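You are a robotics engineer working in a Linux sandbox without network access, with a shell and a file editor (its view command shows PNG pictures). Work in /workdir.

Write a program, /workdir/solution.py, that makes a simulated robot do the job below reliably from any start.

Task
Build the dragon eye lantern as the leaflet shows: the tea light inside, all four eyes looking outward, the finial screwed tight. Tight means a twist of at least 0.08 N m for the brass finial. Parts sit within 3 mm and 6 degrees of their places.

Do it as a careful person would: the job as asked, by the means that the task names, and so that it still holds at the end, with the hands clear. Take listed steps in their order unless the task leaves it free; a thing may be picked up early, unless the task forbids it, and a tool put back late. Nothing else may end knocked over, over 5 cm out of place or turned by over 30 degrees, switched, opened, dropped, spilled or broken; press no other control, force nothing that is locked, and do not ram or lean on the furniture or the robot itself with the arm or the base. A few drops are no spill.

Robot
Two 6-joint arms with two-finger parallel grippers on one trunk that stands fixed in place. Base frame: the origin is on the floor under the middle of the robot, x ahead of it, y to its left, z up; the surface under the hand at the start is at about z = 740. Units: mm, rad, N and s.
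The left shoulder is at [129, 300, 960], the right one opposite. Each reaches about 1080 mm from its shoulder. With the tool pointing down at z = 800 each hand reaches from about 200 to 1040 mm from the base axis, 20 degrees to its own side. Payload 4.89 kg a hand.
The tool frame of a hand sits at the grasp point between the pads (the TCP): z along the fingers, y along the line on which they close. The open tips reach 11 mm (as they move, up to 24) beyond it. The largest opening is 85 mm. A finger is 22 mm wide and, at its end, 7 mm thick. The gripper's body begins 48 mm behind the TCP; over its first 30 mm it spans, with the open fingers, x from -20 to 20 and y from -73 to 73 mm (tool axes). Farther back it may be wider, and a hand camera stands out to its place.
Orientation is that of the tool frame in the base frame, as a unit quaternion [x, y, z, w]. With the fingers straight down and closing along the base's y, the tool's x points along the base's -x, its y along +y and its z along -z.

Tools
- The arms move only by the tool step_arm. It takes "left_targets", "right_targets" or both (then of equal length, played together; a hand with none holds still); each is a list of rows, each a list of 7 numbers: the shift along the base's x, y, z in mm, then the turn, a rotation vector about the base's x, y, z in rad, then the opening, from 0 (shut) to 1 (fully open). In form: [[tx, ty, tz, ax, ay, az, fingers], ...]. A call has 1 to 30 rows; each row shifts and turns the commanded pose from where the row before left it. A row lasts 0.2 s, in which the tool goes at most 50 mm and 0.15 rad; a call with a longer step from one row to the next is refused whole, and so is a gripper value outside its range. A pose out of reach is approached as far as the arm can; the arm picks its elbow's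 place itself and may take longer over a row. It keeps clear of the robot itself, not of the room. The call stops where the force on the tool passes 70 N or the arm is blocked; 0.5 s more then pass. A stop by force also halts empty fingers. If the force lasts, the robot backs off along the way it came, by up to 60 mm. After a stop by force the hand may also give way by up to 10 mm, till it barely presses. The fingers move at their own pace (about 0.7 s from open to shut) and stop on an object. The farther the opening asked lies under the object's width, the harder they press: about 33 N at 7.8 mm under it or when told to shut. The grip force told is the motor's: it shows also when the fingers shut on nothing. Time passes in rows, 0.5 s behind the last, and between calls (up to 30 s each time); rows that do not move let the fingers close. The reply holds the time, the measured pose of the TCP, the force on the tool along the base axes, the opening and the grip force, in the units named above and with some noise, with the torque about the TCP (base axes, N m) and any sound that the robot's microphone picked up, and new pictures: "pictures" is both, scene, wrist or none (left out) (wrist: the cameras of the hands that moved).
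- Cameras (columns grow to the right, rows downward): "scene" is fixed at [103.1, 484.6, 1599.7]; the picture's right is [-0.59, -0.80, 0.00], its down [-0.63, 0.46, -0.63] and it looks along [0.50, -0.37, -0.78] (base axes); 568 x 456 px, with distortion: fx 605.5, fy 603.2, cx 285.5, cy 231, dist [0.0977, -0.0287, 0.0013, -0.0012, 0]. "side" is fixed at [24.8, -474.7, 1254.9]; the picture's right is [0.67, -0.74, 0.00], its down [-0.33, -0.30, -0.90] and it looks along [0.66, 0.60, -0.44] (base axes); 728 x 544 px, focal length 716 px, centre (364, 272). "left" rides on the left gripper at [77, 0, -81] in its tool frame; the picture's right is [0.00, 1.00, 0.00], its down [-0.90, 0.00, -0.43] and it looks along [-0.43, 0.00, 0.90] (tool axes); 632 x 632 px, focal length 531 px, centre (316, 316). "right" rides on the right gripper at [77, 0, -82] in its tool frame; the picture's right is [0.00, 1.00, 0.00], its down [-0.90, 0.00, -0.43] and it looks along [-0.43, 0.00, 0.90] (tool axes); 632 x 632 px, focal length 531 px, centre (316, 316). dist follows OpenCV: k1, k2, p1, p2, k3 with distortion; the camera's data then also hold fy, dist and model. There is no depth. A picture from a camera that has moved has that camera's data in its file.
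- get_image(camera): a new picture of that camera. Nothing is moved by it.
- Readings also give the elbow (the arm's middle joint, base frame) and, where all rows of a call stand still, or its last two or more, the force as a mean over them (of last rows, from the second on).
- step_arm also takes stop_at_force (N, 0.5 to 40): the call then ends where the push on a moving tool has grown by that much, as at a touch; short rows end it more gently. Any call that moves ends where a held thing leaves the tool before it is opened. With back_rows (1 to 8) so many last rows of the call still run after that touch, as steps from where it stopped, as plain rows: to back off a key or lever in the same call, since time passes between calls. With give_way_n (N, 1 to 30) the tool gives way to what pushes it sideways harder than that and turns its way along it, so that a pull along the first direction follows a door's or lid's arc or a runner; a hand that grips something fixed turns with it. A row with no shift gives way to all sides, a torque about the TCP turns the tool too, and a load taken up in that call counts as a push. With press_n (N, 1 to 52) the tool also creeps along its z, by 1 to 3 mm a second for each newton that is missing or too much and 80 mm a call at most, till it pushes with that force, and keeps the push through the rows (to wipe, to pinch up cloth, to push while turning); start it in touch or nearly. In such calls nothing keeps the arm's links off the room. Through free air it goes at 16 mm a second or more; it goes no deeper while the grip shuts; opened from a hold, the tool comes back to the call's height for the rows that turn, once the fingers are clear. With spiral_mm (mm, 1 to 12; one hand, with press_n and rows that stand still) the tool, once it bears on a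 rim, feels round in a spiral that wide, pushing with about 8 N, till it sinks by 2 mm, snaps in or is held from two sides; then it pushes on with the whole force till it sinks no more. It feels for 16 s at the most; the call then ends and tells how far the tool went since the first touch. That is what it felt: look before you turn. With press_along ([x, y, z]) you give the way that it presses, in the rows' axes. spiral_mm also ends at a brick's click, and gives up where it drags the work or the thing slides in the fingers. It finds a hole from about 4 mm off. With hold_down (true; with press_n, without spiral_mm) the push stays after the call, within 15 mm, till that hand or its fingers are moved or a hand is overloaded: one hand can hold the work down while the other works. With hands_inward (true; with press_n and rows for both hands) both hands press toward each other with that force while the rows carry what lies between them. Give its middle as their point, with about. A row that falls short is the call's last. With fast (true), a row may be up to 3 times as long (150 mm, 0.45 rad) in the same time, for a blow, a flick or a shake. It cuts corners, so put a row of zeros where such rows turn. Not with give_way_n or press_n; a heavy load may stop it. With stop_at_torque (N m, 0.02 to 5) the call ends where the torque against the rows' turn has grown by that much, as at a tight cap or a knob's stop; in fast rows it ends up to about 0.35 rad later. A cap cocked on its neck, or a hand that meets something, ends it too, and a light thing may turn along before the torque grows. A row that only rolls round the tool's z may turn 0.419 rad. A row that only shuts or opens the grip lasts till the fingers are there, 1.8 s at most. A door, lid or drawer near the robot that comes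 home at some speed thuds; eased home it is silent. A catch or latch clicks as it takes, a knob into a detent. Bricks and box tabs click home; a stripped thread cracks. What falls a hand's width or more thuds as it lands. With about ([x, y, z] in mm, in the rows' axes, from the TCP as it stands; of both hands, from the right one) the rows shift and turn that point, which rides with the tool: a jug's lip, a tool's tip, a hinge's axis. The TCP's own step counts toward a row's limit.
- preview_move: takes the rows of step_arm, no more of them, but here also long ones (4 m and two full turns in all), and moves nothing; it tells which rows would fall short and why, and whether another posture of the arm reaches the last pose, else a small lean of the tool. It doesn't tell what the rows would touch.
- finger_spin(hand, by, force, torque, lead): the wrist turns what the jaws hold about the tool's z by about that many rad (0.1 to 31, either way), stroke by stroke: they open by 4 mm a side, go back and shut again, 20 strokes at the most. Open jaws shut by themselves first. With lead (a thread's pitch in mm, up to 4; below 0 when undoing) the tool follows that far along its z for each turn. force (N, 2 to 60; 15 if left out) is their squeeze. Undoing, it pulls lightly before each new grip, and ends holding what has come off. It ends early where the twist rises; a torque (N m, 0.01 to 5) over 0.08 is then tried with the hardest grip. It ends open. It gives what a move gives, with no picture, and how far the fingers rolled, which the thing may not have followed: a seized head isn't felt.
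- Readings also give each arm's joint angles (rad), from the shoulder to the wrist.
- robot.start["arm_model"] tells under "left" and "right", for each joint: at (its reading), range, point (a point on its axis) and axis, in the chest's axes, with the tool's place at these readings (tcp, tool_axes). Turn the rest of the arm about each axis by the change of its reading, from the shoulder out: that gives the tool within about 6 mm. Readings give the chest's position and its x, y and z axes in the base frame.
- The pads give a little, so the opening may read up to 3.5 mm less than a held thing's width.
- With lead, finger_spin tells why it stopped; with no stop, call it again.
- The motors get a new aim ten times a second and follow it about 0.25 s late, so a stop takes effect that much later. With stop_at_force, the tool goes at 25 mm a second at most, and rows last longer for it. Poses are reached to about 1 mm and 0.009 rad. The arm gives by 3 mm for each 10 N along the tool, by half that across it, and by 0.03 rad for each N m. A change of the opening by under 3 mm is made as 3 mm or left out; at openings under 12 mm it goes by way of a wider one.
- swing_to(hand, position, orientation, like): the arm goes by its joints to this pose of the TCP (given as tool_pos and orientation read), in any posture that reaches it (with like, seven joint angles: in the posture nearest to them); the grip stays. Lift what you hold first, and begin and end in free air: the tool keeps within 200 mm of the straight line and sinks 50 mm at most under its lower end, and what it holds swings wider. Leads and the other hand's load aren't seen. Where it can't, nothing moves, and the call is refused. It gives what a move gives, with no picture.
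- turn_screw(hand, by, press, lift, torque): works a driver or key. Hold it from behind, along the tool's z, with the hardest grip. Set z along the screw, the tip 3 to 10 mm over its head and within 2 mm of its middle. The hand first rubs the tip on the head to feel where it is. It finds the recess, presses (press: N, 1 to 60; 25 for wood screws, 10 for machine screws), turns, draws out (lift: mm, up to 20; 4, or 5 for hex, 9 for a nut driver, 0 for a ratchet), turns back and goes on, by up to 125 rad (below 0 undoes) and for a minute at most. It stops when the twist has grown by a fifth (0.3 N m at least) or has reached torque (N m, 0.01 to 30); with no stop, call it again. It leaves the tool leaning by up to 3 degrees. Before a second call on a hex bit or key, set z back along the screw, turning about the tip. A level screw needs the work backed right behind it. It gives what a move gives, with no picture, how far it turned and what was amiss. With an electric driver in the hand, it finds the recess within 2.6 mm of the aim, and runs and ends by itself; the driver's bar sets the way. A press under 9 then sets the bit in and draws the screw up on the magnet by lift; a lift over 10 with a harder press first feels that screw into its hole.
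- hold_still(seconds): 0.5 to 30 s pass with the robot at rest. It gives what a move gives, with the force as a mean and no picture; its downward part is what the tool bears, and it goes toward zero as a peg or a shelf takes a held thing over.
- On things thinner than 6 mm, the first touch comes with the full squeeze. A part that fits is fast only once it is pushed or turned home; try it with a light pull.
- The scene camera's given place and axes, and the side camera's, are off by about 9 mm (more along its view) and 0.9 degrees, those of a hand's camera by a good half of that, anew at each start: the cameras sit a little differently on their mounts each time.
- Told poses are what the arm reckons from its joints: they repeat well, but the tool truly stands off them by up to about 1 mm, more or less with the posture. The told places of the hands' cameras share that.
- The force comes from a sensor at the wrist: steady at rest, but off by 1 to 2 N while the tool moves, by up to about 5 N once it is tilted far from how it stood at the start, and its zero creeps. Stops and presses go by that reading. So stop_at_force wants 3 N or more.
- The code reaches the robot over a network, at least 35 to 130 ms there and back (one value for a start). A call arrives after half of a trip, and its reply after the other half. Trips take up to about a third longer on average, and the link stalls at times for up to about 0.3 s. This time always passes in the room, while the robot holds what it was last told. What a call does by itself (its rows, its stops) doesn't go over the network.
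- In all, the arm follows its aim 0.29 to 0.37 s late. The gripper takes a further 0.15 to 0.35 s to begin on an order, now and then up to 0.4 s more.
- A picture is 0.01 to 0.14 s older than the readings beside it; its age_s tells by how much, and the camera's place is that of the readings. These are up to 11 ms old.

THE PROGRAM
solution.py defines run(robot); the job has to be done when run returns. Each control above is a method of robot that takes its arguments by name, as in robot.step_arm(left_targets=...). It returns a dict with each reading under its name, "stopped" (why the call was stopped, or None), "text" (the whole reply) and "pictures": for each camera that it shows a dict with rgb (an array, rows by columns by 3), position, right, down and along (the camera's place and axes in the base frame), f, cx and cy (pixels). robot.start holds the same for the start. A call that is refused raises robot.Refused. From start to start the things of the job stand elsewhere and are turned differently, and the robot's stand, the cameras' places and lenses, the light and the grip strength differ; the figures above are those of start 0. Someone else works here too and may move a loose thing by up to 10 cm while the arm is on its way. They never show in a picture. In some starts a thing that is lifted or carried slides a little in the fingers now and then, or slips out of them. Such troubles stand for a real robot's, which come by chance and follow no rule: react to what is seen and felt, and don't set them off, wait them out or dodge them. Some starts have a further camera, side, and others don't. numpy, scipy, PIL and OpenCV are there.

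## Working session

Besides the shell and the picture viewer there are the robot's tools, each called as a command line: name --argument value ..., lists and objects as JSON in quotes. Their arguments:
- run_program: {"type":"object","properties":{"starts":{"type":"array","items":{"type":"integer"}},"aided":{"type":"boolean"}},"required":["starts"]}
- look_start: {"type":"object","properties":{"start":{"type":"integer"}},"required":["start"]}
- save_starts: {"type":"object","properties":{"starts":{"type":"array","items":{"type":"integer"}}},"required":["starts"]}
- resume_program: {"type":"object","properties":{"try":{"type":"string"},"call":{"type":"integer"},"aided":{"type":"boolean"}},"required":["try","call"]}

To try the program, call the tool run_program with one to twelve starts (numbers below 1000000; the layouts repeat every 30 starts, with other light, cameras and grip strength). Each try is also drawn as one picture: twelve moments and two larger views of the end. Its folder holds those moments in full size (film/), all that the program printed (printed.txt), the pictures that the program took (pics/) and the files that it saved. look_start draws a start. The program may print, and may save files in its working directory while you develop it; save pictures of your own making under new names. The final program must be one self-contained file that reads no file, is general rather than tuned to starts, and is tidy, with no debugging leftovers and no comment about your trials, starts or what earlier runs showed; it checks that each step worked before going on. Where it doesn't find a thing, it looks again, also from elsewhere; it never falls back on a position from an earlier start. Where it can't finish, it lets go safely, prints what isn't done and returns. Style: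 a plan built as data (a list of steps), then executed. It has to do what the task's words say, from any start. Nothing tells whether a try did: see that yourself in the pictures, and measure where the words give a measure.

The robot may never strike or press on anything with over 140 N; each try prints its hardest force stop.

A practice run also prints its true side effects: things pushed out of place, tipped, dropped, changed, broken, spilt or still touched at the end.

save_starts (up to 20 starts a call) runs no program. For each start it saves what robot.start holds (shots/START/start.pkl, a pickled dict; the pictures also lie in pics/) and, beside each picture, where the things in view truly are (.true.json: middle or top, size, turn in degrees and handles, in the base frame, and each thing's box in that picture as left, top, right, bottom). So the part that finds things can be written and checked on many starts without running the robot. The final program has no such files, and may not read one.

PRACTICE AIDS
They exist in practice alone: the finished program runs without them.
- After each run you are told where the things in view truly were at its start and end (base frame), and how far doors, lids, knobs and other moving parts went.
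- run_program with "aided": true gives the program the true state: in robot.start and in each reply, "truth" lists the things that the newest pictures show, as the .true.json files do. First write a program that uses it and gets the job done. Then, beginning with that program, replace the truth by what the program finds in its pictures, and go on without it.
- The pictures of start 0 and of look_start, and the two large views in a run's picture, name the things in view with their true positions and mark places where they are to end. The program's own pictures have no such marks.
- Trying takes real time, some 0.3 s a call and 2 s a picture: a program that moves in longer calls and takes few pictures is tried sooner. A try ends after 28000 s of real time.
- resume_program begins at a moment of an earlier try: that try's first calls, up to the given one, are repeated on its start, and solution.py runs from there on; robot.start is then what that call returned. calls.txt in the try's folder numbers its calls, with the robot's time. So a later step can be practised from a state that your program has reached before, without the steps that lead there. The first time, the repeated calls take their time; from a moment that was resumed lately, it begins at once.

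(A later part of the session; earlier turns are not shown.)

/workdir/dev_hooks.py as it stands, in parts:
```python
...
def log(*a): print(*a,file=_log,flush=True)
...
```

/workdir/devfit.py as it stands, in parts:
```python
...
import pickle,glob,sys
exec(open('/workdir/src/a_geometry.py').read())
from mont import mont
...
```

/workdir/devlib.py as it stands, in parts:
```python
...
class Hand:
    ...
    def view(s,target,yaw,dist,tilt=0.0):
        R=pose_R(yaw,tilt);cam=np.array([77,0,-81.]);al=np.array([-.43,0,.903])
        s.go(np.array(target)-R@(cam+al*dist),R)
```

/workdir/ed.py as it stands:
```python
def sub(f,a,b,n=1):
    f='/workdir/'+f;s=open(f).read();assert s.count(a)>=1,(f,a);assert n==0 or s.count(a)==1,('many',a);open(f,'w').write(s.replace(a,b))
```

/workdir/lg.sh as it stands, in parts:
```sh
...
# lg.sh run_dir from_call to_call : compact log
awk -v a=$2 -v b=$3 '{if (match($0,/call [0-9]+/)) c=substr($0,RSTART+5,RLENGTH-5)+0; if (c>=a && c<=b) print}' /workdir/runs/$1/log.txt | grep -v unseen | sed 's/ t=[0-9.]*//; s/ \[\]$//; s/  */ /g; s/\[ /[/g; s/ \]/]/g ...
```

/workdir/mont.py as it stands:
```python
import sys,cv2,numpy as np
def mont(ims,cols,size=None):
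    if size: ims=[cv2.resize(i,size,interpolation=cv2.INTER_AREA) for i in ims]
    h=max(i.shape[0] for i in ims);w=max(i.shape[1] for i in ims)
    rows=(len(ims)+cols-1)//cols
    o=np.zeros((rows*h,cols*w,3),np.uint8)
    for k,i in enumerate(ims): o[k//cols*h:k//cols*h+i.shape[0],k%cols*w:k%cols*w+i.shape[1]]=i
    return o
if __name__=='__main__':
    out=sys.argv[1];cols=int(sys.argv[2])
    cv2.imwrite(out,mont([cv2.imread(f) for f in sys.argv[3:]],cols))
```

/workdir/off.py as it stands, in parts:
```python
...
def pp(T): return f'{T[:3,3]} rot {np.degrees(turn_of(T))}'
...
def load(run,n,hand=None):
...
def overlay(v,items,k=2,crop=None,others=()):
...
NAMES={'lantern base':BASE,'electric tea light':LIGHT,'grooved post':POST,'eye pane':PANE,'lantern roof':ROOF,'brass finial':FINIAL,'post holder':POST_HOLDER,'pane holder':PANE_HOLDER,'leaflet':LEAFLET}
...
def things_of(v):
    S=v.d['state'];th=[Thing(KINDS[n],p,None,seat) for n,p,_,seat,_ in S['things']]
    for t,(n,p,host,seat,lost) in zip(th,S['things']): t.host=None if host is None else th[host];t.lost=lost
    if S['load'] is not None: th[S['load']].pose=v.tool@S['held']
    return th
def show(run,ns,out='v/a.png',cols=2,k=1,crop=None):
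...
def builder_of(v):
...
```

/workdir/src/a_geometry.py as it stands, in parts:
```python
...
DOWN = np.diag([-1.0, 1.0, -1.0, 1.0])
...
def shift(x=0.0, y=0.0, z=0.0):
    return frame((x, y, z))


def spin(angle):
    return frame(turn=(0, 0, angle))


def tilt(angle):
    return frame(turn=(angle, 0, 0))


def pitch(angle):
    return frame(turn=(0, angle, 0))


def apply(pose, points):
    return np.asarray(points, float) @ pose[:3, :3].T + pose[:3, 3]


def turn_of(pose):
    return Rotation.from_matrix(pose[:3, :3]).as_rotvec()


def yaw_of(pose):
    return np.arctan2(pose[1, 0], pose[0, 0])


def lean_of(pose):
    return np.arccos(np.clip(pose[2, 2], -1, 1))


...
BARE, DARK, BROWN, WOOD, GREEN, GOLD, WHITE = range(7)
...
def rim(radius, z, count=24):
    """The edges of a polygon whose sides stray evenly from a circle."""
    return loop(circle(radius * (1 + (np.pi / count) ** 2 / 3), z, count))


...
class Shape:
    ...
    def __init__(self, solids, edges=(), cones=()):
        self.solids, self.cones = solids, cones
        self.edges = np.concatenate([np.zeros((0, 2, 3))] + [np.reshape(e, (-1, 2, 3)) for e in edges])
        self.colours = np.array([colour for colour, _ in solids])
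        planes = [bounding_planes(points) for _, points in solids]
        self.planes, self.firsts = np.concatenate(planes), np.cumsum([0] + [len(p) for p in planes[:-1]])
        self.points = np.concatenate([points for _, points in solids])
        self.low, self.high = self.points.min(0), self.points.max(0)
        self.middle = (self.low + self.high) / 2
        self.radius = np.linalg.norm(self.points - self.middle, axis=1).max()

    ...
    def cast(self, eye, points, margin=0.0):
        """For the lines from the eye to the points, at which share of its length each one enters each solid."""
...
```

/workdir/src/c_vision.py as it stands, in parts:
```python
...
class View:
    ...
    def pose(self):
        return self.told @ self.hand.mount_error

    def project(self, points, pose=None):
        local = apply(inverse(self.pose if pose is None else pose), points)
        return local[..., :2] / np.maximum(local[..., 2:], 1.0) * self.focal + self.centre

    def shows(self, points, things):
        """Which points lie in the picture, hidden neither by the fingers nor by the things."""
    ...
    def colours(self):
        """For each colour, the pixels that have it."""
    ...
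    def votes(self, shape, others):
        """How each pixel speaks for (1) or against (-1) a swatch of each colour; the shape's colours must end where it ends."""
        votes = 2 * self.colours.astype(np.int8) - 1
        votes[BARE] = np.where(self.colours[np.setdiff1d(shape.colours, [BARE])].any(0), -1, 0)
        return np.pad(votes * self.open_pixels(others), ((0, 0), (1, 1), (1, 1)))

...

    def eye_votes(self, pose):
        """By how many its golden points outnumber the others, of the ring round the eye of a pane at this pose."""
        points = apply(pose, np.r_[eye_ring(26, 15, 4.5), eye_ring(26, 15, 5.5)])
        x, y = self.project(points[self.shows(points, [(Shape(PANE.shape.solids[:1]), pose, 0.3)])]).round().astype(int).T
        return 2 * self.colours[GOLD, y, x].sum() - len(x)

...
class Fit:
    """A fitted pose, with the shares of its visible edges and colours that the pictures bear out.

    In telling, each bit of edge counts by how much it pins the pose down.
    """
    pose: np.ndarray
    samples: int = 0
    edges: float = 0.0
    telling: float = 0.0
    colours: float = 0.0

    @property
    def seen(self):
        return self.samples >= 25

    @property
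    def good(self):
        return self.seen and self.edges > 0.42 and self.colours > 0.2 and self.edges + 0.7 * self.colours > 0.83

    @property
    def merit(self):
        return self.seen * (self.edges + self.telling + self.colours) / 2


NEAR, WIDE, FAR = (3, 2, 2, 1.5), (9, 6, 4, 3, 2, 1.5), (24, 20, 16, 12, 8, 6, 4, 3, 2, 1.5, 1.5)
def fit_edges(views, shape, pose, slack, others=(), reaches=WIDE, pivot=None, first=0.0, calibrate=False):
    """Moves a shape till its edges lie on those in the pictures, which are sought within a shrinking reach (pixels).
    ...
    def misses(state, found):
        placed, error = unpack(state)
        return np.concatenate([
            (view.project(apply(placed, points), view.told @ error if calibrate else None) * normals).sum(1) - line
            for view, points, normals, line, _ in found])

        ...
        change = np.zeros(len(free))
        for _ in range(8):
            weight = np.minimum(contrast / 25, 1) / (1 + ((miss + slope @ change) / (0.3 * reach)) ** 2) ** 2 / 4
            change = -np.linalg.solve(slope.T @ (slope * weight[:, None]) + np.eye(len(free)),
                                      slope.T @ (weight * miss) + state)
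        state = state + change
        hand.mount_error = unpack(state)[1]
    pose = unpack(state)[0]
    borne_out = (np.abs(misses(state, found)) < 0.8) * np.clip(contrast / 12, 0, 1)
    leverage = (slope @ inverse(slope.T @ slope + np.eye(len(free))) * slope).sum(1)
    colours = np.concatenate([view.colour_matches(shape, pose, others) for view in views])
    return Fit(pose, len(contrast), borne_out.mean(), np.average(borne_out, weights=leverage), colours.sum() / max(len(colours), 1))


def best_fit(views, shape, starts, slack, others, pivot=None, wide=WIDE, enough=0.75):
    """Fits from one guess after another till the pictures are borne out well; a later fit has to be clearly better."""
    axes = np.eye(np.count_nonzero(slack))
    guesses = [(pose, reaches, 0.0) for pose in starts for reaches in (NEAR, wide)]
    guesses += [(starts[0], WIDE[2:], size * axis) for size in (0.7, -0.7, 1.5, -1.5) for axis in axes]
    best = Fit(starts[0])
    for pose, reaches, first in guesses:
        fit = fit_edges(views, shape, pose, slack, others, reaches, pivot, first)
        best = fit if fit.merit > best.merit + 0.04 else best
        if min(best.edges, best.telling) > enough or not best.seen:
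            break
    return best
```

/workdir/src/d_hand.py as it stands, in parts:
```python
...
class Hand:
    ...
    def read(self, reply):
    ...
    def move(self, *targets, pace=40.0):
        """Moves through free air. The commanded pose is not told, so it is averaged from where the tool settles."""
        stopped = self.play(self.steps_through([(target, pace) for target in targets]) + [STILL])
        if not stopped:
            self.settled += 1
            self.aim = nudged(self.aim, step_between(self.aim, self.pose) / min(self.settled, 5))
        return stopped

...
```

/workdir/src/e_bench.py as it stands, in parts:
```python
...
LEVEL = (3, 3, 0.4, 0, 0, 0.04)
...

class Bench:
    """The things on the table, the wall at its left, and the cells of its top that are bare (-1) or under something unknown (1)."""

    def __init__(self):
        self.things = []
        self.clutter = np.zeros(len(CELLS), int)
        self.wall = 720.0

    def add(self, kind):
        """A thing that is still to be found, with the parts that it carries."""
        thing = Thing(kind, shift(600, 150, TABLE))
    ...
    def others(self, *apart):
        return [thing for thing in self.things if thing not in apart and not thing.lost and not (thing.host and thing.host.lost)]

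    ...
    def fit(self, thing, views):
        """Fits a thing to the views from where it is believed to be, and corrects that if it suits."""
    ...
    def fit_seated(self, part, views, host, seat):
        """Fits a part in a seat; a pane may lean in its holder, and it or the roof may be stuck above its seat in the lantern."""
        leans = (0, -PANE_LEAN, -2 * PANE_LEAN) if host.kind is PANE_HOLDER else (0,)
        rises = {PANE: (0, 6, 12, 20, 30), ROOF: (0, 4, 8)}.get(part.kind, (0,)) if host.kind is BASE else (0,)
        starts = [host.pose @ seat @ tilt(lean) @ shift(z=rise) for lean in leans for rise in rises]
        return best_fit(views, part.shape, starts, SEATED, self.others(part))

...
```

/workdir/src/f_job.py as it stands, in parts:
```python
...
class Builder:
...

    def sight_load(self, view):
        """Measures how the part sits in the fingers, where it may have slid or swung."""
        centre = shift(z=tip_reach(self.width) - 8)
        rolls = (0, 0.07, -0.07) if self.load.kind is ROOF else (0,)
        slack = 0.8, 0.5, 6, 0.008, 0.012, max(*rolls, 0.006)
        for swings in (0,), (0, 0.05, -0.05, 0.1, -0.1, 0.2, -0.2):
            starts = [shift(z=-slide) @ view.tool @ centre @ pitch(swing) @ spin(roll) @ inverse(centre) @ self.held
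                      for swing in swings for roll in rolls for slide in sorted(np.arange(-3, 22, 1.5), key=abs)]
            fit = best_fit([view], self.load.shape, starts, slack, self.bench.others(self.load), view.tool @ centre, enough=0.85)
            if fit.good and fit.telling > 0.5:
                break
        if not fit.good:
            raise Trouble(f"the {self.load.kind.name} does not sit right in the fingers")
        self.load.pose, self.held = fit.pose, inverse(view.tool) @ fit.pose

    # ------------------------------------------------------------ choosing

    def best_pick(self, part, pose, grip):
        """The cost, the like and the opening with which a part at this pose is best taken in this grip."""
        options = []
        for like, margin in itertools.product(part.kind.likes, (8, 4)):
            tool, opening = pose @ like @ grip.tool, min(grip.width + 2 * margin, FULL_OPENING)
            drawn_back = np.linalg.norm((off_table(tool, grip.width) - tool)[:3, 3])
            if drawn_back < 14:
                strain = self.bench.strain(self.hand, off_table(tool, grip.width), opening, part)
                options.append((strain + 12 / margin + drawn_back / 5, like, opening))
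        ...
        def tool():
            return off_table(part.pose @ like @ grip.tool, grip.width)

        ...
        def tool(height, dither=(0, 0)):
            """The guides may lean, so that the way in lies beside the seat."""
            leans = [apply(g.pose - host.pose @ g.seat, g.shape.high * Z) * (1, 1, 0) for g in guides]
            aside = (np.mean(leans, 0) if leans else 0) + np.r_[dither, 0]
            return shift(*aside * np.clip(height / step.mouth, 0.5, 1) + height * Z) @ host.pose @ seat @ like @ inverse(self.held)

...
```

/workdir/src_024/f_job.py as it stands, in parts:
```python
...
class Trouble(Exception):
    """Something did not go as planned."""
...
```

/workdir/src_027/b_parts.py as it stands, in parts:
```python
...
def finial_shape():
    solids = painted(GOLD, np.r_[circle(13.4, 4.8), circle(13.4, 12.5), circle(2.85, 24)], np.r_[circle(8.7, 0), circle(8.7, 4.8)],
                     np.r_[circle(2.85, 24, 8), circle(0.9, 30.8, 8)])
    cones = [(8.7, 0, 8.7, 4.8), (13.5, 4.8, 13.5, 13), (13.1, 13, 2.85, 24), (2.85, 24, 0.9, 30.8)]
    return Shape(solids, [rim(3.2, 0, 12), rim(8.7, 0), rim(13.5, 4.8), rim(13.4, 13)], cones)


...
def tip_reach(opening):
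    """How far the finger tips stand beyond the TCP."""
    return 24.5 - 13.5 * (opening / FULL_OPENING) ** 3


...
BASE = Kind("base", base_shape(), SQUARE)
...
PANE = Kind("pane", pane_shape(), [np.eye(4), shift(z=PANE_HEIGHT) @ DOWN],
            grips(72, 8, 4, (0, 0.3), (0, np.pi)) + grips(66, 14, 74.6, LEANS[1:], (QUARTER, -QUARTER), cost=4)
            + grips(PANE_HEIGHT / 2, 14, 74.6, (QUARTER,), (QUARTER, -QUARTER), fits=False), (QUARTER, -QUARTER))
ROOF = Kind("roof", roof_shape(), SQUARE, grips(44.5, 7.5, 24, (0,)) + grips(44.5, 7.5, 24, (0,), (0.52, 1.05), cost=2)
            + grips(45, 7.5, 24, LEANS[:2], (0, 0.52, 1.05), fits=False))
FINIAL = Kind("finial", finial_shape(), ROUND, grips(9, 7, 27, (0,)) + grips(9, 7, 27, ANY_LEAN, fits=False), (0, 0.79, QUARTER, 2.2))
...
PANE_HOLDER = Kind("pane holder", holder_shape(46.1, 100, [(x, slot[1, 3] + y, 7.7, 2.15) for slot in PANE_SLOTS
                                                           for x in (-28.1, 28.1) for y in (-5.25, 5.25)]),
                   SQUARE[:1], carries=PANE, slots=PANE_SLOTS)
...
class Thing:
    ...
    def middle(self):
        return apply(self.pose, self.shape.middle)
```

```bash
cd /workdir && export OMP_NUM_THREADS=1 && grep -B7 -A32 "look 38 " runs/030_start23/log.txt | grep -v "unseen\|fit base\|holder"| sed 's/ t=[0-9.]*//; s/ \[\]$//; s/  */ /g; s/\[ /[/g; s/ \]/]/g' | cut -c1-140; cat > t_a.py <<'E'
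exec(open('off.py').read())
run='runs/030_start23'
for n in range(36,44):
    v=load(run,n);S=v.d['state'];th=things_of(v)
    P=sorted([t for t in th if t.kind is PANE],key=lambda t:np.linalg.norm(t.middle-v.tool[:3,3]))[0]
    print(n,'belief',P.middle.round(1),[(t['centre'],t['tilt']) for t in v.d['truth'] if t['name']=='eye pane' and np.linalg.norm(t['centre']-P.middle)<15])
show(run,[36,37,38],cols=3,k=2,crop=(200,80,440,480))
E
python t_a.py
```

```text
 fit post n168 e0.93 t0.92 c1.00 [-0.19 -0.26 0.09] [-0. -0.01 0.01]
== call 146 cpu=66
PICK pane [624.55 369.89 752.06] rot [2.75 -2.1 -78.17] grip [0. 0. 88.5] rot [0. 0. 180.]
 look 37 call 148 at [619.1 367.44 892.72] rot [-1.88 -2.83 101.6]
 fit pane n168 e0.72 t0.54 c0.85 [-0.18 -0.03 0.01] [0.01 0.28 -0.03]
 grip -5.0 call 152 p=[619. 371.3 840.5] F=[1.4 0. 0.] M=[0.07 -0.04 0.05] w=4.0 gf=19.4 stop=None
 look 38 call 155 at [617.9 371.37 956.66] rot [-1.51 -2.35 101.58]
 load n149 e0.73 t0.73 c0.91 [0.27 -0.14 -1.56] [-0.08 -0.07 -0.05] held [-0.01 -0.17 90.15] rot [-0.15 0.09 -179.95]
PUT
 look 39 call 157 at [694.55 274.14 959.57] rot [0.03 -0.17 8.18]
 load n149 e0.65 t0.61 c0.94 [-0.08 -0.22 -0.44] [-0.11 -0.01 0.1] held [0.1 -0.37 90.59] rot [0.16 -0.26 179.95]
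 fit post n109 e0.89 t0.90 c0.99 [-0.11 0.1 0.03] [-0.02 0.1 -0.02]
 fit post n29 e0.96 t0.97 c0.91 [-0.04 0.03 -0.01] [-0.08 -0.14 -0.02]
 look 40 call 160 at [694.82 274.36 951.14] rot [0.04 -0.16 8.19]
 load n149 e0.63 t0.63 c0.94 [0. 0.04 -0.02] [0.03 -0. 0.02] held [0.1 -0.33 90.61] rot [0.15 -0.21 179.93]
 fit post n108 e0.94 t0.94 c1.00 [-0.08 0.04 0.03] [-0.05 0.13 0.03]
 home [-0.46 -0.52 0.17] [-0.7 -0.31 0.17] [-0.13 -0.15 -0.19]
 feel 7N to 850.0 call 165 p=[695.2 274.7 939.8] F=[0.2 0. -1.] M=[0.01 0.02 -0.02] w=4.0 gf=18.5 stop=row 9 : touch
 look 41 call 166 at [695.04 274.86 939.56] rot [0.02 -0.17 7.69]
 load n151 e0.67 t0.57 c0.98 [0.21 -0.04 1.44] [-0.05 0.15 -0.02] held [-0.11 -0.4 89.17] rot [0.39 -0.26 179.96]
 look 42 call 169 at [694. 274.53 958.82] rot [0.37 0.26 8.15]
 load n153 e0.68 t0.53 c0.98 [-0.06 -0.02 0.16] [-0.01 0.02 -0.04] held [-0.05 -0.41 89.] rot [0.42 -0.28 179.99]
 fit post n107 e0.91 t0.92 c0.98 [-0.12 0.1 0.02] [-0.03 0.13 0.02]
 fit post n26 e0.96 t0.98 c0.96 [-0.01 0. -0.] [-0.12 -0.07 -0.]
 look 43 call 172 at [694.49 273.58 950.18] rot [0.43 -0.23 8.16]
 load n153 e0.67 t0.52 c0.98 [-0.08 -0. 0.14] [0.01 0.02 0.02] held [0.03 -0.4 88.87] rot [0.45 -0.26 179.98]
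 fit post n110 e0.89 t0.91 c0.96 [-0.1 0.06 0.02] [-0.08 0.12 -0.09]
 home [-0.58 -0.34 -0.13] [-0.49 -0.77 -0.13] [0.27 0.06 0.17]
 feel 8N to 848.3 call 177 p=[694.5 273.5 936.9] F=[0.1 -0.1 -1.] M=[0.02 0.02 -0.02] w=4.0 gf=18.5 stop=row 10 : touch
 look 44 call 178 at [694.69 273.83 936.69] rot [0.46 -0.23 8.16]
 load n143 e0.50 t0.53 c0.98 [-0.04 -0.04 -1.65] [-0.05 -0.01 -0.] held [0.09 -0.45 90.52] rot [0.44 -0.33 179.98]
 look 45 call 181 at [694.58 274.63 960.47] rot [-0.05 -0.33 7.65]
 load n169 e0.83 t0.78 c0.83 [-15.05 -1.75 4.37] [-1.35 11.54 -0.08] held [15.21 -0.19 86.06] rot [-18.65 0.02 -179.01]
36 belief [620.1 368.9 793.3] [([619.0, 369.0, 793.0], 3)]
37 belief [620.1 368.9 793.3] [([619.0, 369.0, 793.0], 3)]
38 belief [617.5 371.7 909.4] [([618.0, 369.0, 909.0], 3)]
39 belief [694.5 276.3 910.8] [([692.0, 277.0, 913.0], 0)]
40 belief [694.6 276.4 902. ] [([693.0, 277.0, 904.0], 0)]
41 belief [694.9 276.9 890.3] [([691.0, 278.0, 893.0], 4)]
42 belief [693.8 276.8 911.1] [([690.0, 278.0, 912.0], 5)]
43 belief [694.6 276.  902.6] [([690.0, 277.0, 904.0], 4)]
```

View /workdir/v/a.png

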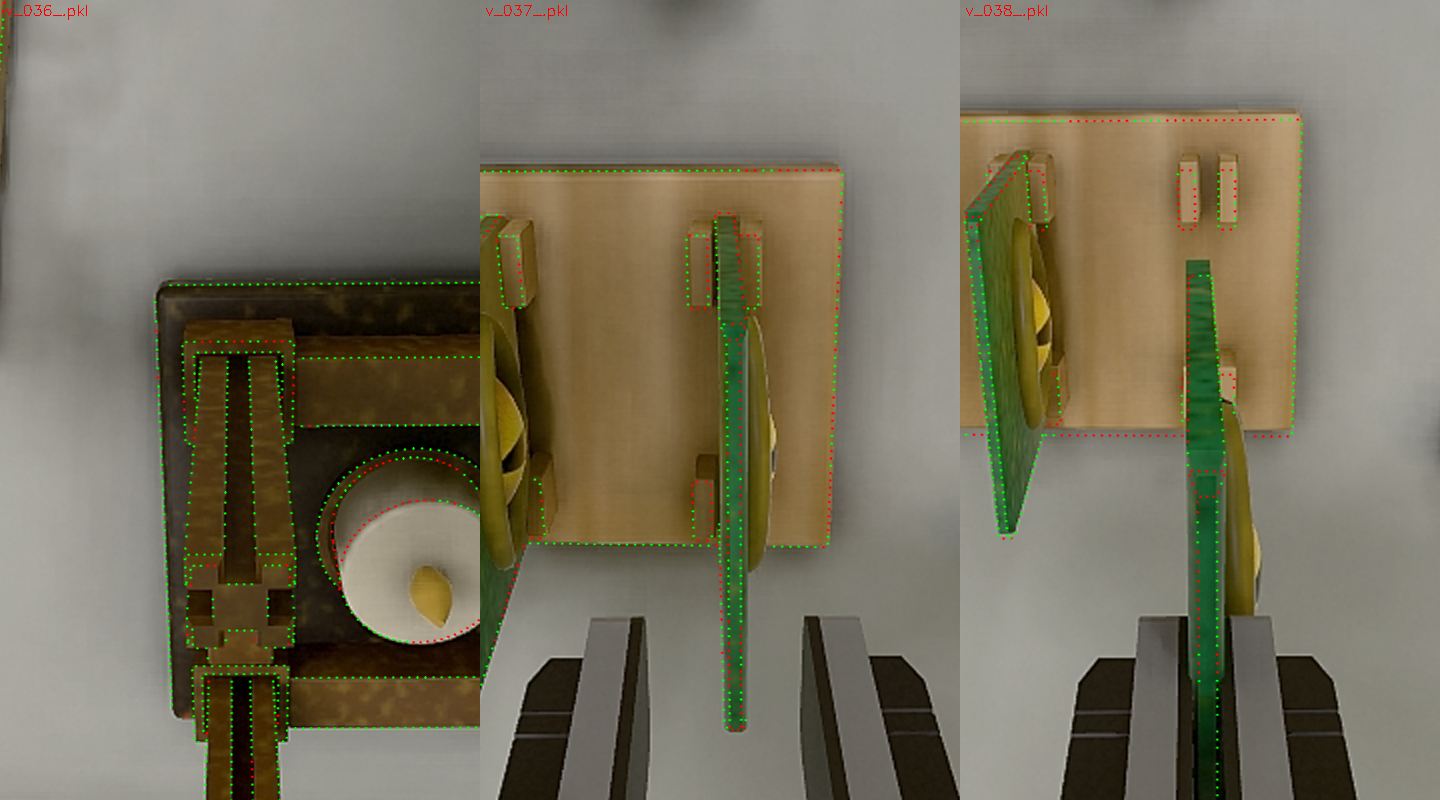

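```bash
cd /workdir && export OMP_NUM_THREADS=1 && grep -h "fit p.* holder" runs/030_*/log.txt runs/027_*/log.txt | tr -d '[]' | awk '{d=sqrt($8*$8+$9*$9); n++; if (d>1.5) print $2,$4,$5,$6,$8,$9} END {print n}' | tr '\n' ';'; cat > t_a.py <<'E'
exec(open('off.py').read())
run='runs/030_start23'
v=load(run,37);b=builder_of(v);H=[t for t in b.bench.things if t.kind is PANE_HOLDER][0];ims=[overlay(v,[],3,(200,140,440,370))]
print([t['centre'] for t in v.d['truth'] if t['name']=='pane holder'])
for dy in 0,2.7:
    f=fit_edges([v],H.shape,shift(y=dy)@H.pose,LEVEL,b.bench.others(H),NEAR);print(f.samples,f.edges,f.telling,f.colours,pp(f.pose))
    ims.append(overlay(v,[(H.shape,f.pose)],3,(200,140,440,370),b.bench.others(H)))
cv2.imwrite('v/a.png',mont(ims[1:],2))
E
python t_a.py
```

```text
pane n325 e0.67 t0.69 0.65 -1.43;post n255 e0.86 t0.81 -1.17 -1.01;pane n321 e0.77 t0.79 -0.96 1.86;pane n466 e0.84 t0.84 -0.02 -2.48;post n256 e0.83 t0.86 -1.51 0.87;pane n636 e0.67 t0.67 -0.73 2.77;post n348 e0.90 t0.87 1.55 1.65;pane n453 e0.78 t0.80 -1.23 1.28;post n345 e0.92 t0.91 2.06 -0.37;post n262 e0.89 t0.91 -1.73 0.68;pane n552 e0.78 t0.76 -0.75 -1.76;pane n501 e0.72 t0.74 1.03 2.7;pane n348 e0.68 t0.68 -0.96 -2.04;pane n555 e0.65 t0.61 1.74 0.43;pane n448 e0.80 t0.83 0.24 -2.16;247;[[698.0, 386.0, 753.0]]
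323 0.7365381 0.7127388129038544 0.9324324324324325 [697.09 385.71 740.01] rot [  0.     0.   -78.47]
321 0.7670449 0.7841959201691318 0.9444444444444444 [696.72 387.65 740.  ] rot [  0.     0.   -78.34]
```

View /workdir/v/a.png

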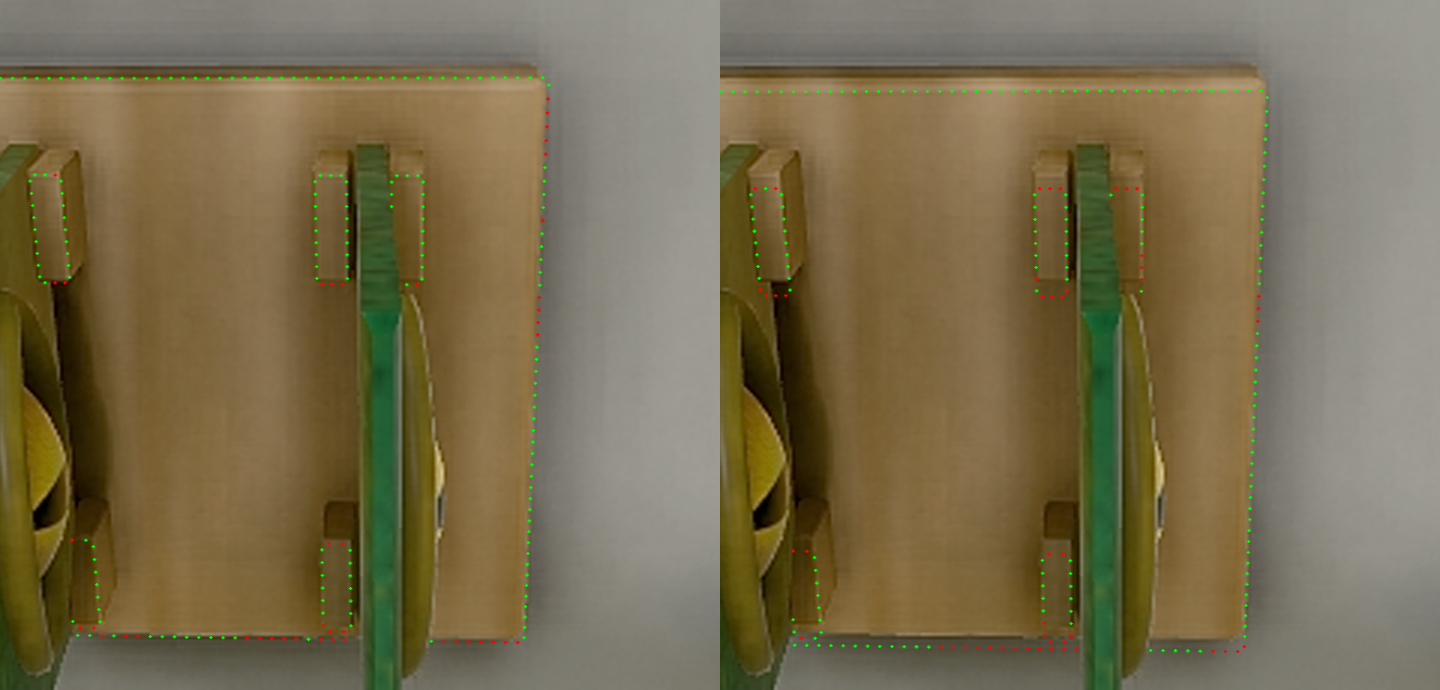

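```bash
cd /workdir && export OMP_NUM_THREADS=1 && cat > t_b.py <<'E'
# benchmark: pick views of panes (holder + pane), and in-hand pane views
exec(open('off.py').read())
import multiprocessing as mp
last=[None];_bf=best_fit
def best_fit(*a,**k):
    last[0]=_bf(*a,**k);return last[0]
def truth_of(v,t):
    c=[x for x in v.d['truth'] if NAMES.get(x['name']) is t.kind and np.linalg.norm(x['centre']-t.middle)<16]
    return c[0] if c else None
def pickjob(a):
    R,n,dx=a;v=load(R,n);b=builder_of(v);t0=time.time()
    P=min([t for t in b.bench.things if t.kind is PANE],key=lambda t:np.linalg.norm((t.middle-v.tool[:3,3])[:2]))
    if not P.host or P.host.kind is not PANE_HOLDER: return None
    T=truth_of(v,P)
    if not T: return None
    b.bench.move(P.host,P.host.pose@shift(x=dx))
    b.bench.fit(P.host,[v]);f=b.bench.fit(P,[v]);e=(P.middle-T['centre'])@P.pose[:3,:3]
    return R[5:],n,dx,f.good,e[0],e[2],f.edges,f.telling,time.time()-t0
def handjob(a):
    R,n,(dx,slide,swing)=a;v=load(R,n);b=builder_of(v);T=truth_of(v,b.load);t0=time.time()
    if not T or abs(T['tilt']-np.degrees(lean_of(v.tool@DOWN)))>1.2: return None
    P=b.load;e=(T['centre']-P.middle)@v.tool[:3,:3]
    c=shift(z=tip_reach(b.width)-8)
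    if abs(e[0])>1.3 or abs(e[2])>1.3: b.held=shift(e[0],0,e[2])@b.held
    b.held=shift(x=dx,z=-slide)@c@pitch(-swing)@inverse(c)@b.held
    try: b.sight_load(v);ok=True
    except Trouble: ok=False
    f=last[0];e=(apply(f.pose,PANE.shape.middle)-T['centre'])@v.tool[:3,:3];sw=turn_of(inverse(v.tool)@f.pose@DOWN@spin(-yaw_of(inverse(v.tool)@f.pose@DOWN)))[1]
    return R[5:],n,(dx,slide,swing),ok,e[0]+41*sw,e[2],f.edges,f.telling,time.time()-t0
picks,hands=[],[]
for R in sorted(glob.glob('runs/027_*')+glob.glob('runs/030_*')):
    L=open(R+'/log.txt').read().split('\n');k=0
    for i,l in enumerate(L):
        if l.startswith('PICK pane') and L[i+1].startswith('  look'): picks.append((R,int(L[i+1].split()[1])))
        if l.startswith('PICK'): kind=l.split()[1]
        if l=='PUT' and kind=='pane' and L[i+1].startswith('  look'):
            k+=1;hands.append((R,int(L[i+1].split()[1])+k%3-1))
def report(res):
    res=[r for r in res if r]
    for p in dict.fromkeys(r[2] for r in res):
        rs=[r for r in res if r[2]==p];A=np.array([r[4:] for r in rs]);bad=[r for r in rs if abs(r[4])>1.5 or abs(r[5])>3.5 or not r[3]]
        print(p,len(rs),'bad',len(bad),'rms x,z',np.sqrt((A[:,:2]**2).mean(0)),'e,t med',np.median(A[:,2:4],0),'t %.1f'%A[:,4].mean(),' '.join(f'{r[0][9:]}/{r[1]}:{r[4]:.1f},{r[5]:.1f}' for r in bad[:5]))
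with mp.Pool(2) as Pl:
    if 'p' in sys.argv[1]: report(Pl.map(pickjob,[(*c,dx) for c in picks for dx in (0,2)]))
    if 'h' in sys.argv[1]: report(Pl.map(handjob,[(*c,p) for c in hands for p in eval(sys.argv[2] if len(sys.argv)>2 else '[(0,0,0),(0,4,0),(2,0,0),(0,0,.06)]')]))
E
time python t_b.py ph
```

```text
0 97 bad 2 rms x,z [0.72 0.42] e,t med [0.78 0.8 ] t 0.4 23/37:-2.5,0.2 26/57:-2.1,-0.5
2 97 bad 4 rms x,z [0.73 0.43] e,t med [0.78 0.8 ] t 0.4 9/37:2.7,0.2 12/40:2.2,0.1 25/78:-0.2,0.2 26/57:-2.1,-0.5
(0, 0, 0) 101 bad 2 rms x,z [0.62 0.93] e,t med [0.85 0.86] t 0.5 26/48:3.6,-5.2 26/54:0.2,4.5
(0, 4, 0) 101 bad 4 rms x,z [0.61 1.78] e,t med [0.85 0.86] t 0.6 16/51:1.2,-4.1 24/48:-0.2,-3.6 26/48:3.3,-3.8 26/54:-0.0,13.8
(2, 0, 0) 101 bad 85 rms x,z [2.11 2.71] e,t med [0.8  0.66] t 0.9 1/44:2.3,-1.9 1/50:2.7,-1.3 1/59:1.9,-1.5 11/45:1.9,-2.0 11/48:1.8,-3.1
(0, 0, 0.06) 101 bad 97 rms x,z [4.1  3.71] e,t med [0.72 0.63] t 1.0 1/44:-3.8,1.1 1/50:-3.6,-3.3 1/53:-5.1,-1.9 1/59:-4.4,-4.0 11/39:-4.8,-2.3
real	3m26.008s
user	6m33.673s
sys	0m3.271s
```

```bash
cd /workdir && export OMP_NUM_THREADS=1 && cat > e1.py <<'E'
from ed import sub
sub('src/f_job.py','''        slack = 0.8, 0.5, 6, 0.008, 0.012, max(*rolls, 0.006)
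        for swings in (0,), (0, 0.05, -0.05, 0.1, -0.1, 0.2, -0.2):
            starts = [shift(z=-slide) @ view.tool @ centre @ pitch(swing) @ spin(roll) @ inverse(centre) @ self.held
                      for swing in swings for roll in rolls for slide in sorted(np.arange(-3, 22, 1.5), key=abs)]
            fit = best_fit([view], self.load.shape, starts, slack, self.bench.others(self.load), view.tool @ centre, enough=0.85)
            if fit.good and fit.telling > 0.5:
                break
''','''        fit = Fit(self.load.pose)
        for swings, give, spacing in ((0,), 0.012, 1.5), ((0, 0.08, -0.08, 0.18, -0.18), 0.06, 3):
            starts = [shift(z=-slide) @ view.tool @ centre @ pitch(swing) @ spin(roll) @ inverse(centre) @ self.held
                      for swing in swings for roll in rolls for slide in sorted(np.arange(-3, 22, spacing), key=abs)]
            slack = 0.8, 0.5, 6, 0.008, give, max(*rolls, 0.006)
            fit = fit.or_better(best_fit([view], self.load.shape, starts, slack, self.bench.others(self.load), view.tool @ centre, enough=0.85))
            if fit.good and fit.telling > (0.85 if self.load.kind is PANE else 0.5):
                break
''')
sub('src/c_vision.py','''    In telling, each bit of edge counts by how much it pins the pose down.
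''','''    In telling, each bit of edge counts by how much it pins the pose down, and in bold also by its contrast.
''')
sub('src/c_vision.py','''    telling: float = 0.0
''','''    telling: float = 0.0
    bold: float = 0.0
''')
sub('src/c_vision.py','''        return self.seen * (self.edges + self.telling + self.colours) / 2
''','''        return self.seen * (self.edges + self.telling + 2 * self.bold + self.colours) / 2

    def or_better(self, other):
        return other if other.merit > self.merit + 0.06 else self
''')
sub('src/c_vision.py','''    borne_out = (np.abs(misses(state, found)) < 0.8) * np.clip(contrast / 12, 0, 1)
''','''    borne_out = (np.abs(misses(state, found)) < 0.8) * np.clip(contrast / 12, 0, 1)
    bold = borne_out * np.clip(contrast / 45, 0, 1)
''')
sub('src/c_vision.py','''np.average(borne_out, weights=leverage), colours.sum()''','''*np.average([borne_out, bold], 1, leverage), colours.sum()''')
sub('src/c_vision.py','''        fit = fit_edges(views, shape, pose, slack, others, reaches, pivot, first)
        best = fit if fit.merit > best.merit + 0.04 else best
''','''        best = best.or_better(fit_edges(views, shape, pose, slack, others, reaches, pivot, first))
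''')
sub('src/b_parts.py','rim(13.4, 13)]','rim(13.6, 13)]')
sub('src/b_parts.py','(13.1, 13, 2.85, 24)','(13.3, 13, 2.85, 24)')
E
python e1.py; time python t_b.py ph '[(0,0,0),(0,4,0),(0,0,.06),(0,3,-.03)]'
```

```text
0 97 bad 1 rms x,z [0.66 0.42] e,t med [0.78 0.8 ] t 0.4 26/57:-2.1,-0.5
2 97 bad 2 rms x,z [0.7  0.43] e,t med [0.78 0.8 ] t 0.4 9/37:2.7,0.2 26/57:-2.1,-0.5
(0, 0, 0) 101 bad 10 rms x,z [1.5  0.77] e,t med [0.85 0.87] t 1.1 1/59:1.6,-0.7 18/48:5.4,-2.7 5/57:1.8,-0.5 8/45:6.0,-1.5 12/42:6.4,-2.1
(0, 4, 0) 101 bad 10 rms x,z [1.32 1.19] e,t med [0.86 0.87] t 1.1 1/59:1.6,-0.7 12/48:5.3,-1.7 16/51:1.3,-4.1 18/48:5.4,-2.6 18/57:-0.3,-3.6
(0, 0, 0.06) 101 bad 9 rms x,z [1.56 1.  ] e,t med [0.85 0.86] t 1.7 12/39:6.9,-2.8 13/48:2.5,2.0 8/51:2.9,-0.5 9/39:2.2,-0.0 12/42:5.0,3.6
(0, 3, -0.03) 101 bad 28 rms x,z [2.22 2.27] e,t med [0.84 0.83] t 1.9 1/44:0.7,-3.5 1/59:1.7,-0.8 12/39:7.0,-2.9 12/45:3.2,1.6 13/48:2.5,2.0
real	5m42.535s
user	11m6.192s
sys	0m3.134s
```

```bash
cd /workdir && export OMP_NUM_THREADS=1 && cat > e1.py <<'E'
from ed import sub
sub('src/c_vision.py','''    In telling, each bit of edge counts by how much it pins the pose down, and in bold also by its contrast.
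''','''    In telling, each bit of edge counts by how much it pins the pose down; in flanks, only if the colours beside it are right.
''')
sub('src/c_vision.py','''    bold: float = 0.0''','''    flanks: float = 0.0''')
sub('src/c_vision.py','2 * self.bold','2 * self.flanks')
sub('src/c_vision.py','''    bold = borne_out * np.clip(contrast / 45, 0, 1)
''','''    flanks = np.concatenate([view.flanks_agree(shape, pose, points, normals) for view, points, normals, _, _ in found])
''')
sub('src/c_vision.py','[borne_out, bold]','[borne_out, borne_out * flanks]')
sub('src/c_vision.py','''    def eye_votes(self''','''    def flanks_agree(self, shape, pose, points, normals):
        """For points on a shape's edges, whether the picture has the shape's colours on just those sides where the shape is."""
        pixels = np.concatenate([self.project(apply(pose, points)) + side * normals for side in (2.5, -2.5)])
        camera = inverse(pose) @ self.pose
        far = apply(camera, 2000 * np.c_[(pixels - self.centre) / self.focal, np.ones(len(pixels))])
        x, y = pixels.round().astype(int).clip(0, self.size - 1).T
        agree = self.colours[:, y, x][shape.palette].any(0) == (shape.cast(camera[:3, 3], far).min(1) < 1)
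        return agree.reshape(2, -1).all(0)

    def eye_votes(self''')
sub('src/c_vision.py','self.colours[np.setdiff1d(shape.colours, [BARE])]','self.colours[shape.palette]')
sub('src/a_geometry.py','''        planes = [bounding_planes''','''        self.palette = np.setdiff1d(self.colours, [BARE])
        planes = [bounding_planes''')
sub('t_b.py',"f.edges,f.telling,time.time()-t0\npicks","f.flanks,f.telling,time.time()-t0\npicks")
E
python e1.py; time python t_b.py ph '[(0,0,0),(0,3,-.03)]'
```

```text
0 97 bad 2 rms x,z [0.69 0.41] e,t med [0.78 0.8 ] t 0.4 23/37:-2.5,0.2 26/57:-2.1,-0.5
2 97 bad 2 rms x,z [0.69 0.43] e,t med [0.78 0.8 ] t 0.4 9/37:2.7,0.2 26/57:-2.1,-0.5
(0, 0, 0) 101 bad 4 rms x,z [0.62 0.78] e,t med [0.73 0.87] t 1.1 1/59:1.6,-0.7 8/54:1.6,-0.3 19/51:1.0,-4.1 26/48:1.7,0.9
(0, 3, -0.03) 101 bad 14 rms x,z [1.04 1.4 ] e,t med [0.71 0.84] t 1.9 1/59:1.7,-0.8 12/39:1.9,-0.8 13/48:2.5,2.0 16/51:2.1,-7.0 18/54:3.8,-1.7
real	3m20.136s
user	6m31.095s
sys	0m1.971s
```

```bash
cd /workdir && export OMP_NUM_THREADS=1 && sed -i 's/\[borne_out, borne_out \* flanks\]/[borne_out, borne_out * flanks * np.minimum(contrast \/ 35, 1)]/' src/c_vision.py && cat > t_a.py <<'E'
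src=open('t_b.py').read().split('picks,hands=')[0];exec(src)
ims=[]
for R,n in ('027_start16',51),('027_start18',54),('027_start13',48),('030_start19',51),('030_start26',48),('027_start1',59):
    for p in (0,3,-.03),:
        v=load('runs/'+R,n);b=builder_of(v);T=truth_of(v,b.load);c=shift(z=tip_reach(4)-8);h0=b.held.copy()
        b.held=shift(x=p[0],z=-p[1])@c@pitch(-p[2])@inverse(c)@b.held;b.sight_load(v)
        print(R,pp(h0@DOWN),'->',pp(b.held@DOWN),(b.load.middle-T['centre'])@v.tool[:3,:3])
        ims.append(overlay(v,[(PANE.shape,b.load.pose)],4,(286,150,346,330)))
cv2.imwrite('v/a.png',mont(ims,6))
E
python t_a.py
```

```text
027_start16 [-0.13  0.   88.1 ] rot [  0.  -0. 180.] -> [ 2.18 -0.58 85.04] rot [  2.67   0.4  179.56] [ 1.79 -1.98 -2.77]
027_start18 [-0.16 -0.62 87.19] rot [ -0.2   -0.06 179.61] -> [ 4.34 -0.64 85.29] rot [  5.74  -0.08 179.54] [ 1.21 -1.81 -1.72]
027_start13 [ 0.69 -0.49 87.76] rot [ 0.01  0.09 -0.25] -> [ 3.08 -0.76 89.44] rot [ 0.25  1.94 -0.31] [1.1  0.81 2.02]
030_start19 [ 0.19  0.   88.11] rot [-0.  0. -0.] -> [ 0.25  0.25 87.72] rot [-0.15 -0.19  0.13] [-0.11  1.89 -0.77]
030_start26 [ 0.41  0.   89.38] rot [-0. -0.  0.] -> [ 1.3   1.1  85.66] rot [-0.14  0.67  0.32] [ 1.96  1.4  -2.55]
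027_start1 [-0.39  0.08 88.32] rot [-0.06  0.04 -0.18] -> [ 0.19  0.11 91.87] rot [-0.07  0.45 -0.19] [-0.5   1.59  0.27]
```

View /workdir/v/a.png

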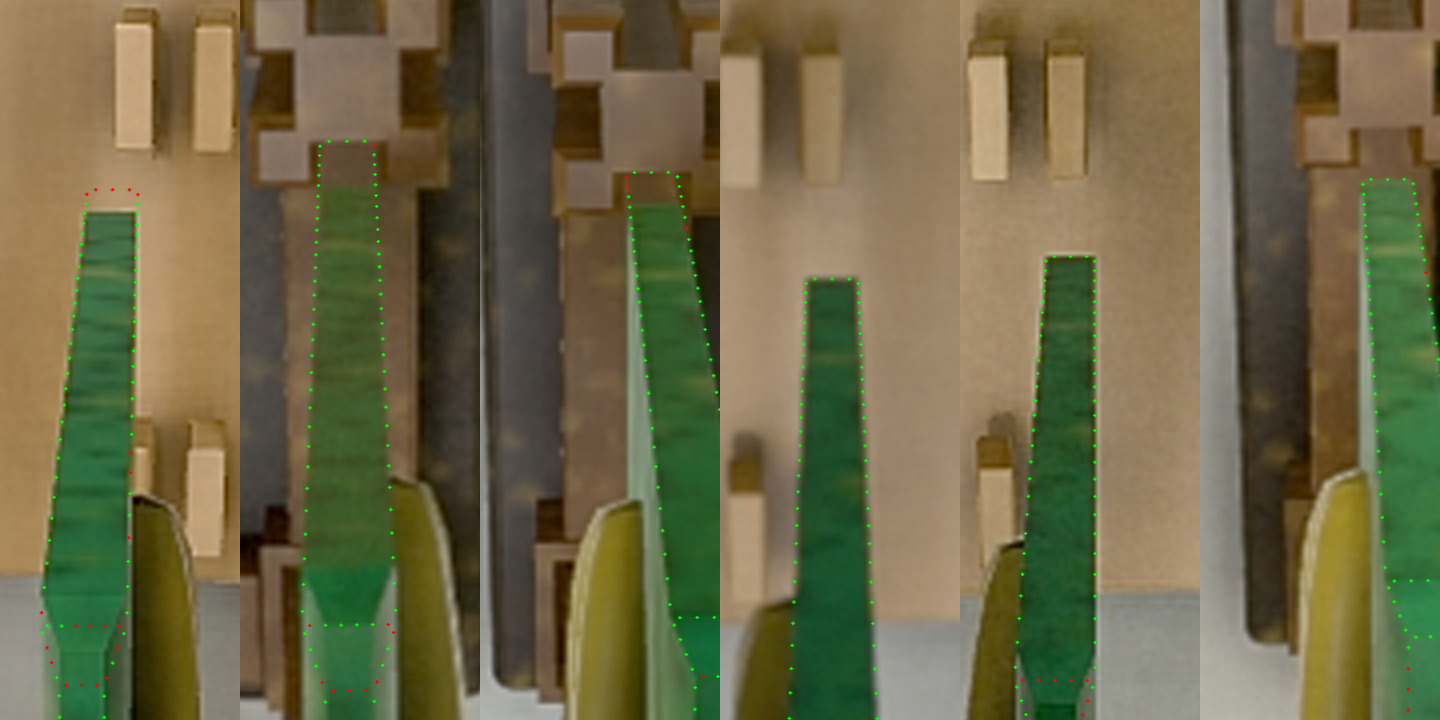

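```bash
cd /workdir && export OMP_NUM_THREADS=1 && cat > e1.py <<'E'
from ed import sub
import re
s=open('src/f_job.py').read()
a=s.index('    def sight_load(self, view):');b=s.index('    # ------------------------------------------------------------ choosing')
s=s[:a]+'''    def sight_load(self, view):
        """Measures how the part sits in the fingers, where it may have slid or swung."""
        part, others = self.load, self.bench.others(self.load)
        pads = view.tool @ shift(z=tip_reach(self.width) - 8)
        slides = sorted(np.arange(-3, 22, 1.5), key=abs)
        rolls = (0, 0.07, -0.07) if part.kind is ROOF else (0,)

        def moved(slide, swing=0.0, roll=0.0):
            return shift(z=-slide) @ pads @ pitch(swing) @ spin(roll) @ inverse(pads) @ view.tool @ self.held

        def foot_swing(slide):
            offset = view.foot_offset(moved(slide), others) if part.kind is PANE else 0
            return offset * (inverse(pads) @ part.pose)[0, 0] / np.linalg.norm((part.pose - pads)[:3, 3])

        likely = sorted(((slide, foot_swing(slide)) for slide in slides), key=lambda guess: abs(guess[1]))
        for guesses in likely, [(slide, swing) for swing in (0, 0.05, -0.05, 0.1, -0.1, 0.2, -0.2) for slide in slides]:
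            starts = [moved(*guess, roll) for roll in rolls for guess in guesses]
            fit = best_fit([view], part.shape, starts, (0.8, 0.5, 4, 0.008, 0.012, max(*rolls, 0.006)), others, pads, enough=0.85)
            if fit.good and fit.telling > 0.45:
                break
        if not fit.good:
            raise Trouble(f"the {part.kind.name} does not sit right in the fingers")
        part.pose, self.held = fit.pose, inverse(view.tool) @ fit.pose

'''+s[b:]
open('src/f_job.py','w').write(s)
sub('src/c_vision.py','''    def eye_votes(self''','''    def foot_offset(self, pose, others):
        """How far along its x the foot of a pane that is seen edge-on lies from this pose, going by where the green ends."""
        x, y, _ = apply(inverse(pose), self.pose[:3, 3])
        corner, offsets = np.array([np.sign(x) * 37.3, 0, 3]), np.sign(x) * np.arange(-22, 22, 0.25)
        if abs(y) > 25 or not self.shows(apply(pose, [corner]), [(t.shape, t.pose, 0.4) for t in others]):
            return 0.0
        column, row = self.project(apply(pose, corner + offsets[:, None] * X)).round().astype(int).clip(0, self.size - 1).T
        return offsets[np.argmax(np.cumsum(2 * self.colours[GREEN, row, column] - 1))]

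    def eye_votes(self''')
sub('src/e_bench.py','''        rises = {PANE: (0, 6, 12, 20, 30), ROOF: (0, 4, 8)}.get(part.kind, (0,)) if host.kind is BASE else (0,)
        starts = [host.pose @ seat @ tilt(lean) @ shift(z=rise) for lean in leans for rise in rises]
''','''        rises = RISES.get(part.kind, (0,)) if host.kind is BASE else (0,)
        starts = [host.pose @ seat @ tilt(lean) @ shift(z=rise) for lean in leans for rise in rises]
        if host.kind is PANE_HOLDER:
            offset = views[0].foot_offset(starts[0], [])
            starts = [start @ shift(x=offset * (abs(offset) < 6)) for start in starts]
''')
sub('src/e_bench.py','''"""Fits a part in a seat; a pane may lean in its holder, and it or the roof may be stuck above its seat in the lantern."""''','''"""Fits a part in a seat. A pane may lean or be shifted in its holder; in the lantern, a part may stand too high."""''')
sub('src/e_bench.py','''

class Bench:''','''RISES = {PANE: (0, 6, 12, 20, 30), ROOF: (0, 4, 8), FINIAL: (0, 2.5, 5, 7.5)}


class Bench:''')
sub('t_b.py',"    try: b.sight_load(v);ok=True","    b.load.pose=v.tool@b.held\n    try: b.sight_load(v);ok=True")
E
python e1.py; time python t_b.py ph '[(0,0,0),(0,3,-.03),(0,0,.08),(1.5,0,0)]'
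```

```text
0 97 bad 1 rms x,z [0.63 0.42] e,t med [0.78 0.8 ] t 0.5 26/57:-2.2,-0.6
2 97 bad 1 rms x,z [0.64 0.43] e,t med [0.78 0.79] t 0.5 26/57:-2.2,-0.5
(0, 0, 0) 101 bad 2 rms x,z [0.62 0.7 ] e,t med [0.57 0.86] t 0.5 9/39:2.0,0.0 26/48:2.6,-2.5
(0, 3, -0.03) 101 bad 12 rms x,z [0.82 1.5 ] e,t med [0.56 0.86] t 0.6 12/54:2.2,-4.0 16/51:2.0,-6.7 18/57:-0.2,-3.7 5/51:1.7,-5.6 8/54:1.6,-0.5
(0, 0, 0.08) 101 bad 17 rms x,z [1.98 2.23] e,t med [0.47 0.78] t 0.8 1/53:-1.7,0.7 11/39:-1.7,0.9 11/54:-1.8,0.2 13/61:15.8,4.8 14/65:-2.1,-2.6
(1.5, 0, 0) 101 bad 18 rms x,z [0.68 2.11] e,t med [0.52 0.78] t 0.8 1/44:0.5,-3.7 12/39:1.4,-4.3 12/45:1.0,-4.0 12/54:1.6,-2.7 13/42:0.8,-3.8
real	3m10.523s
user	6m6.938s
sys	0m3.175s
```

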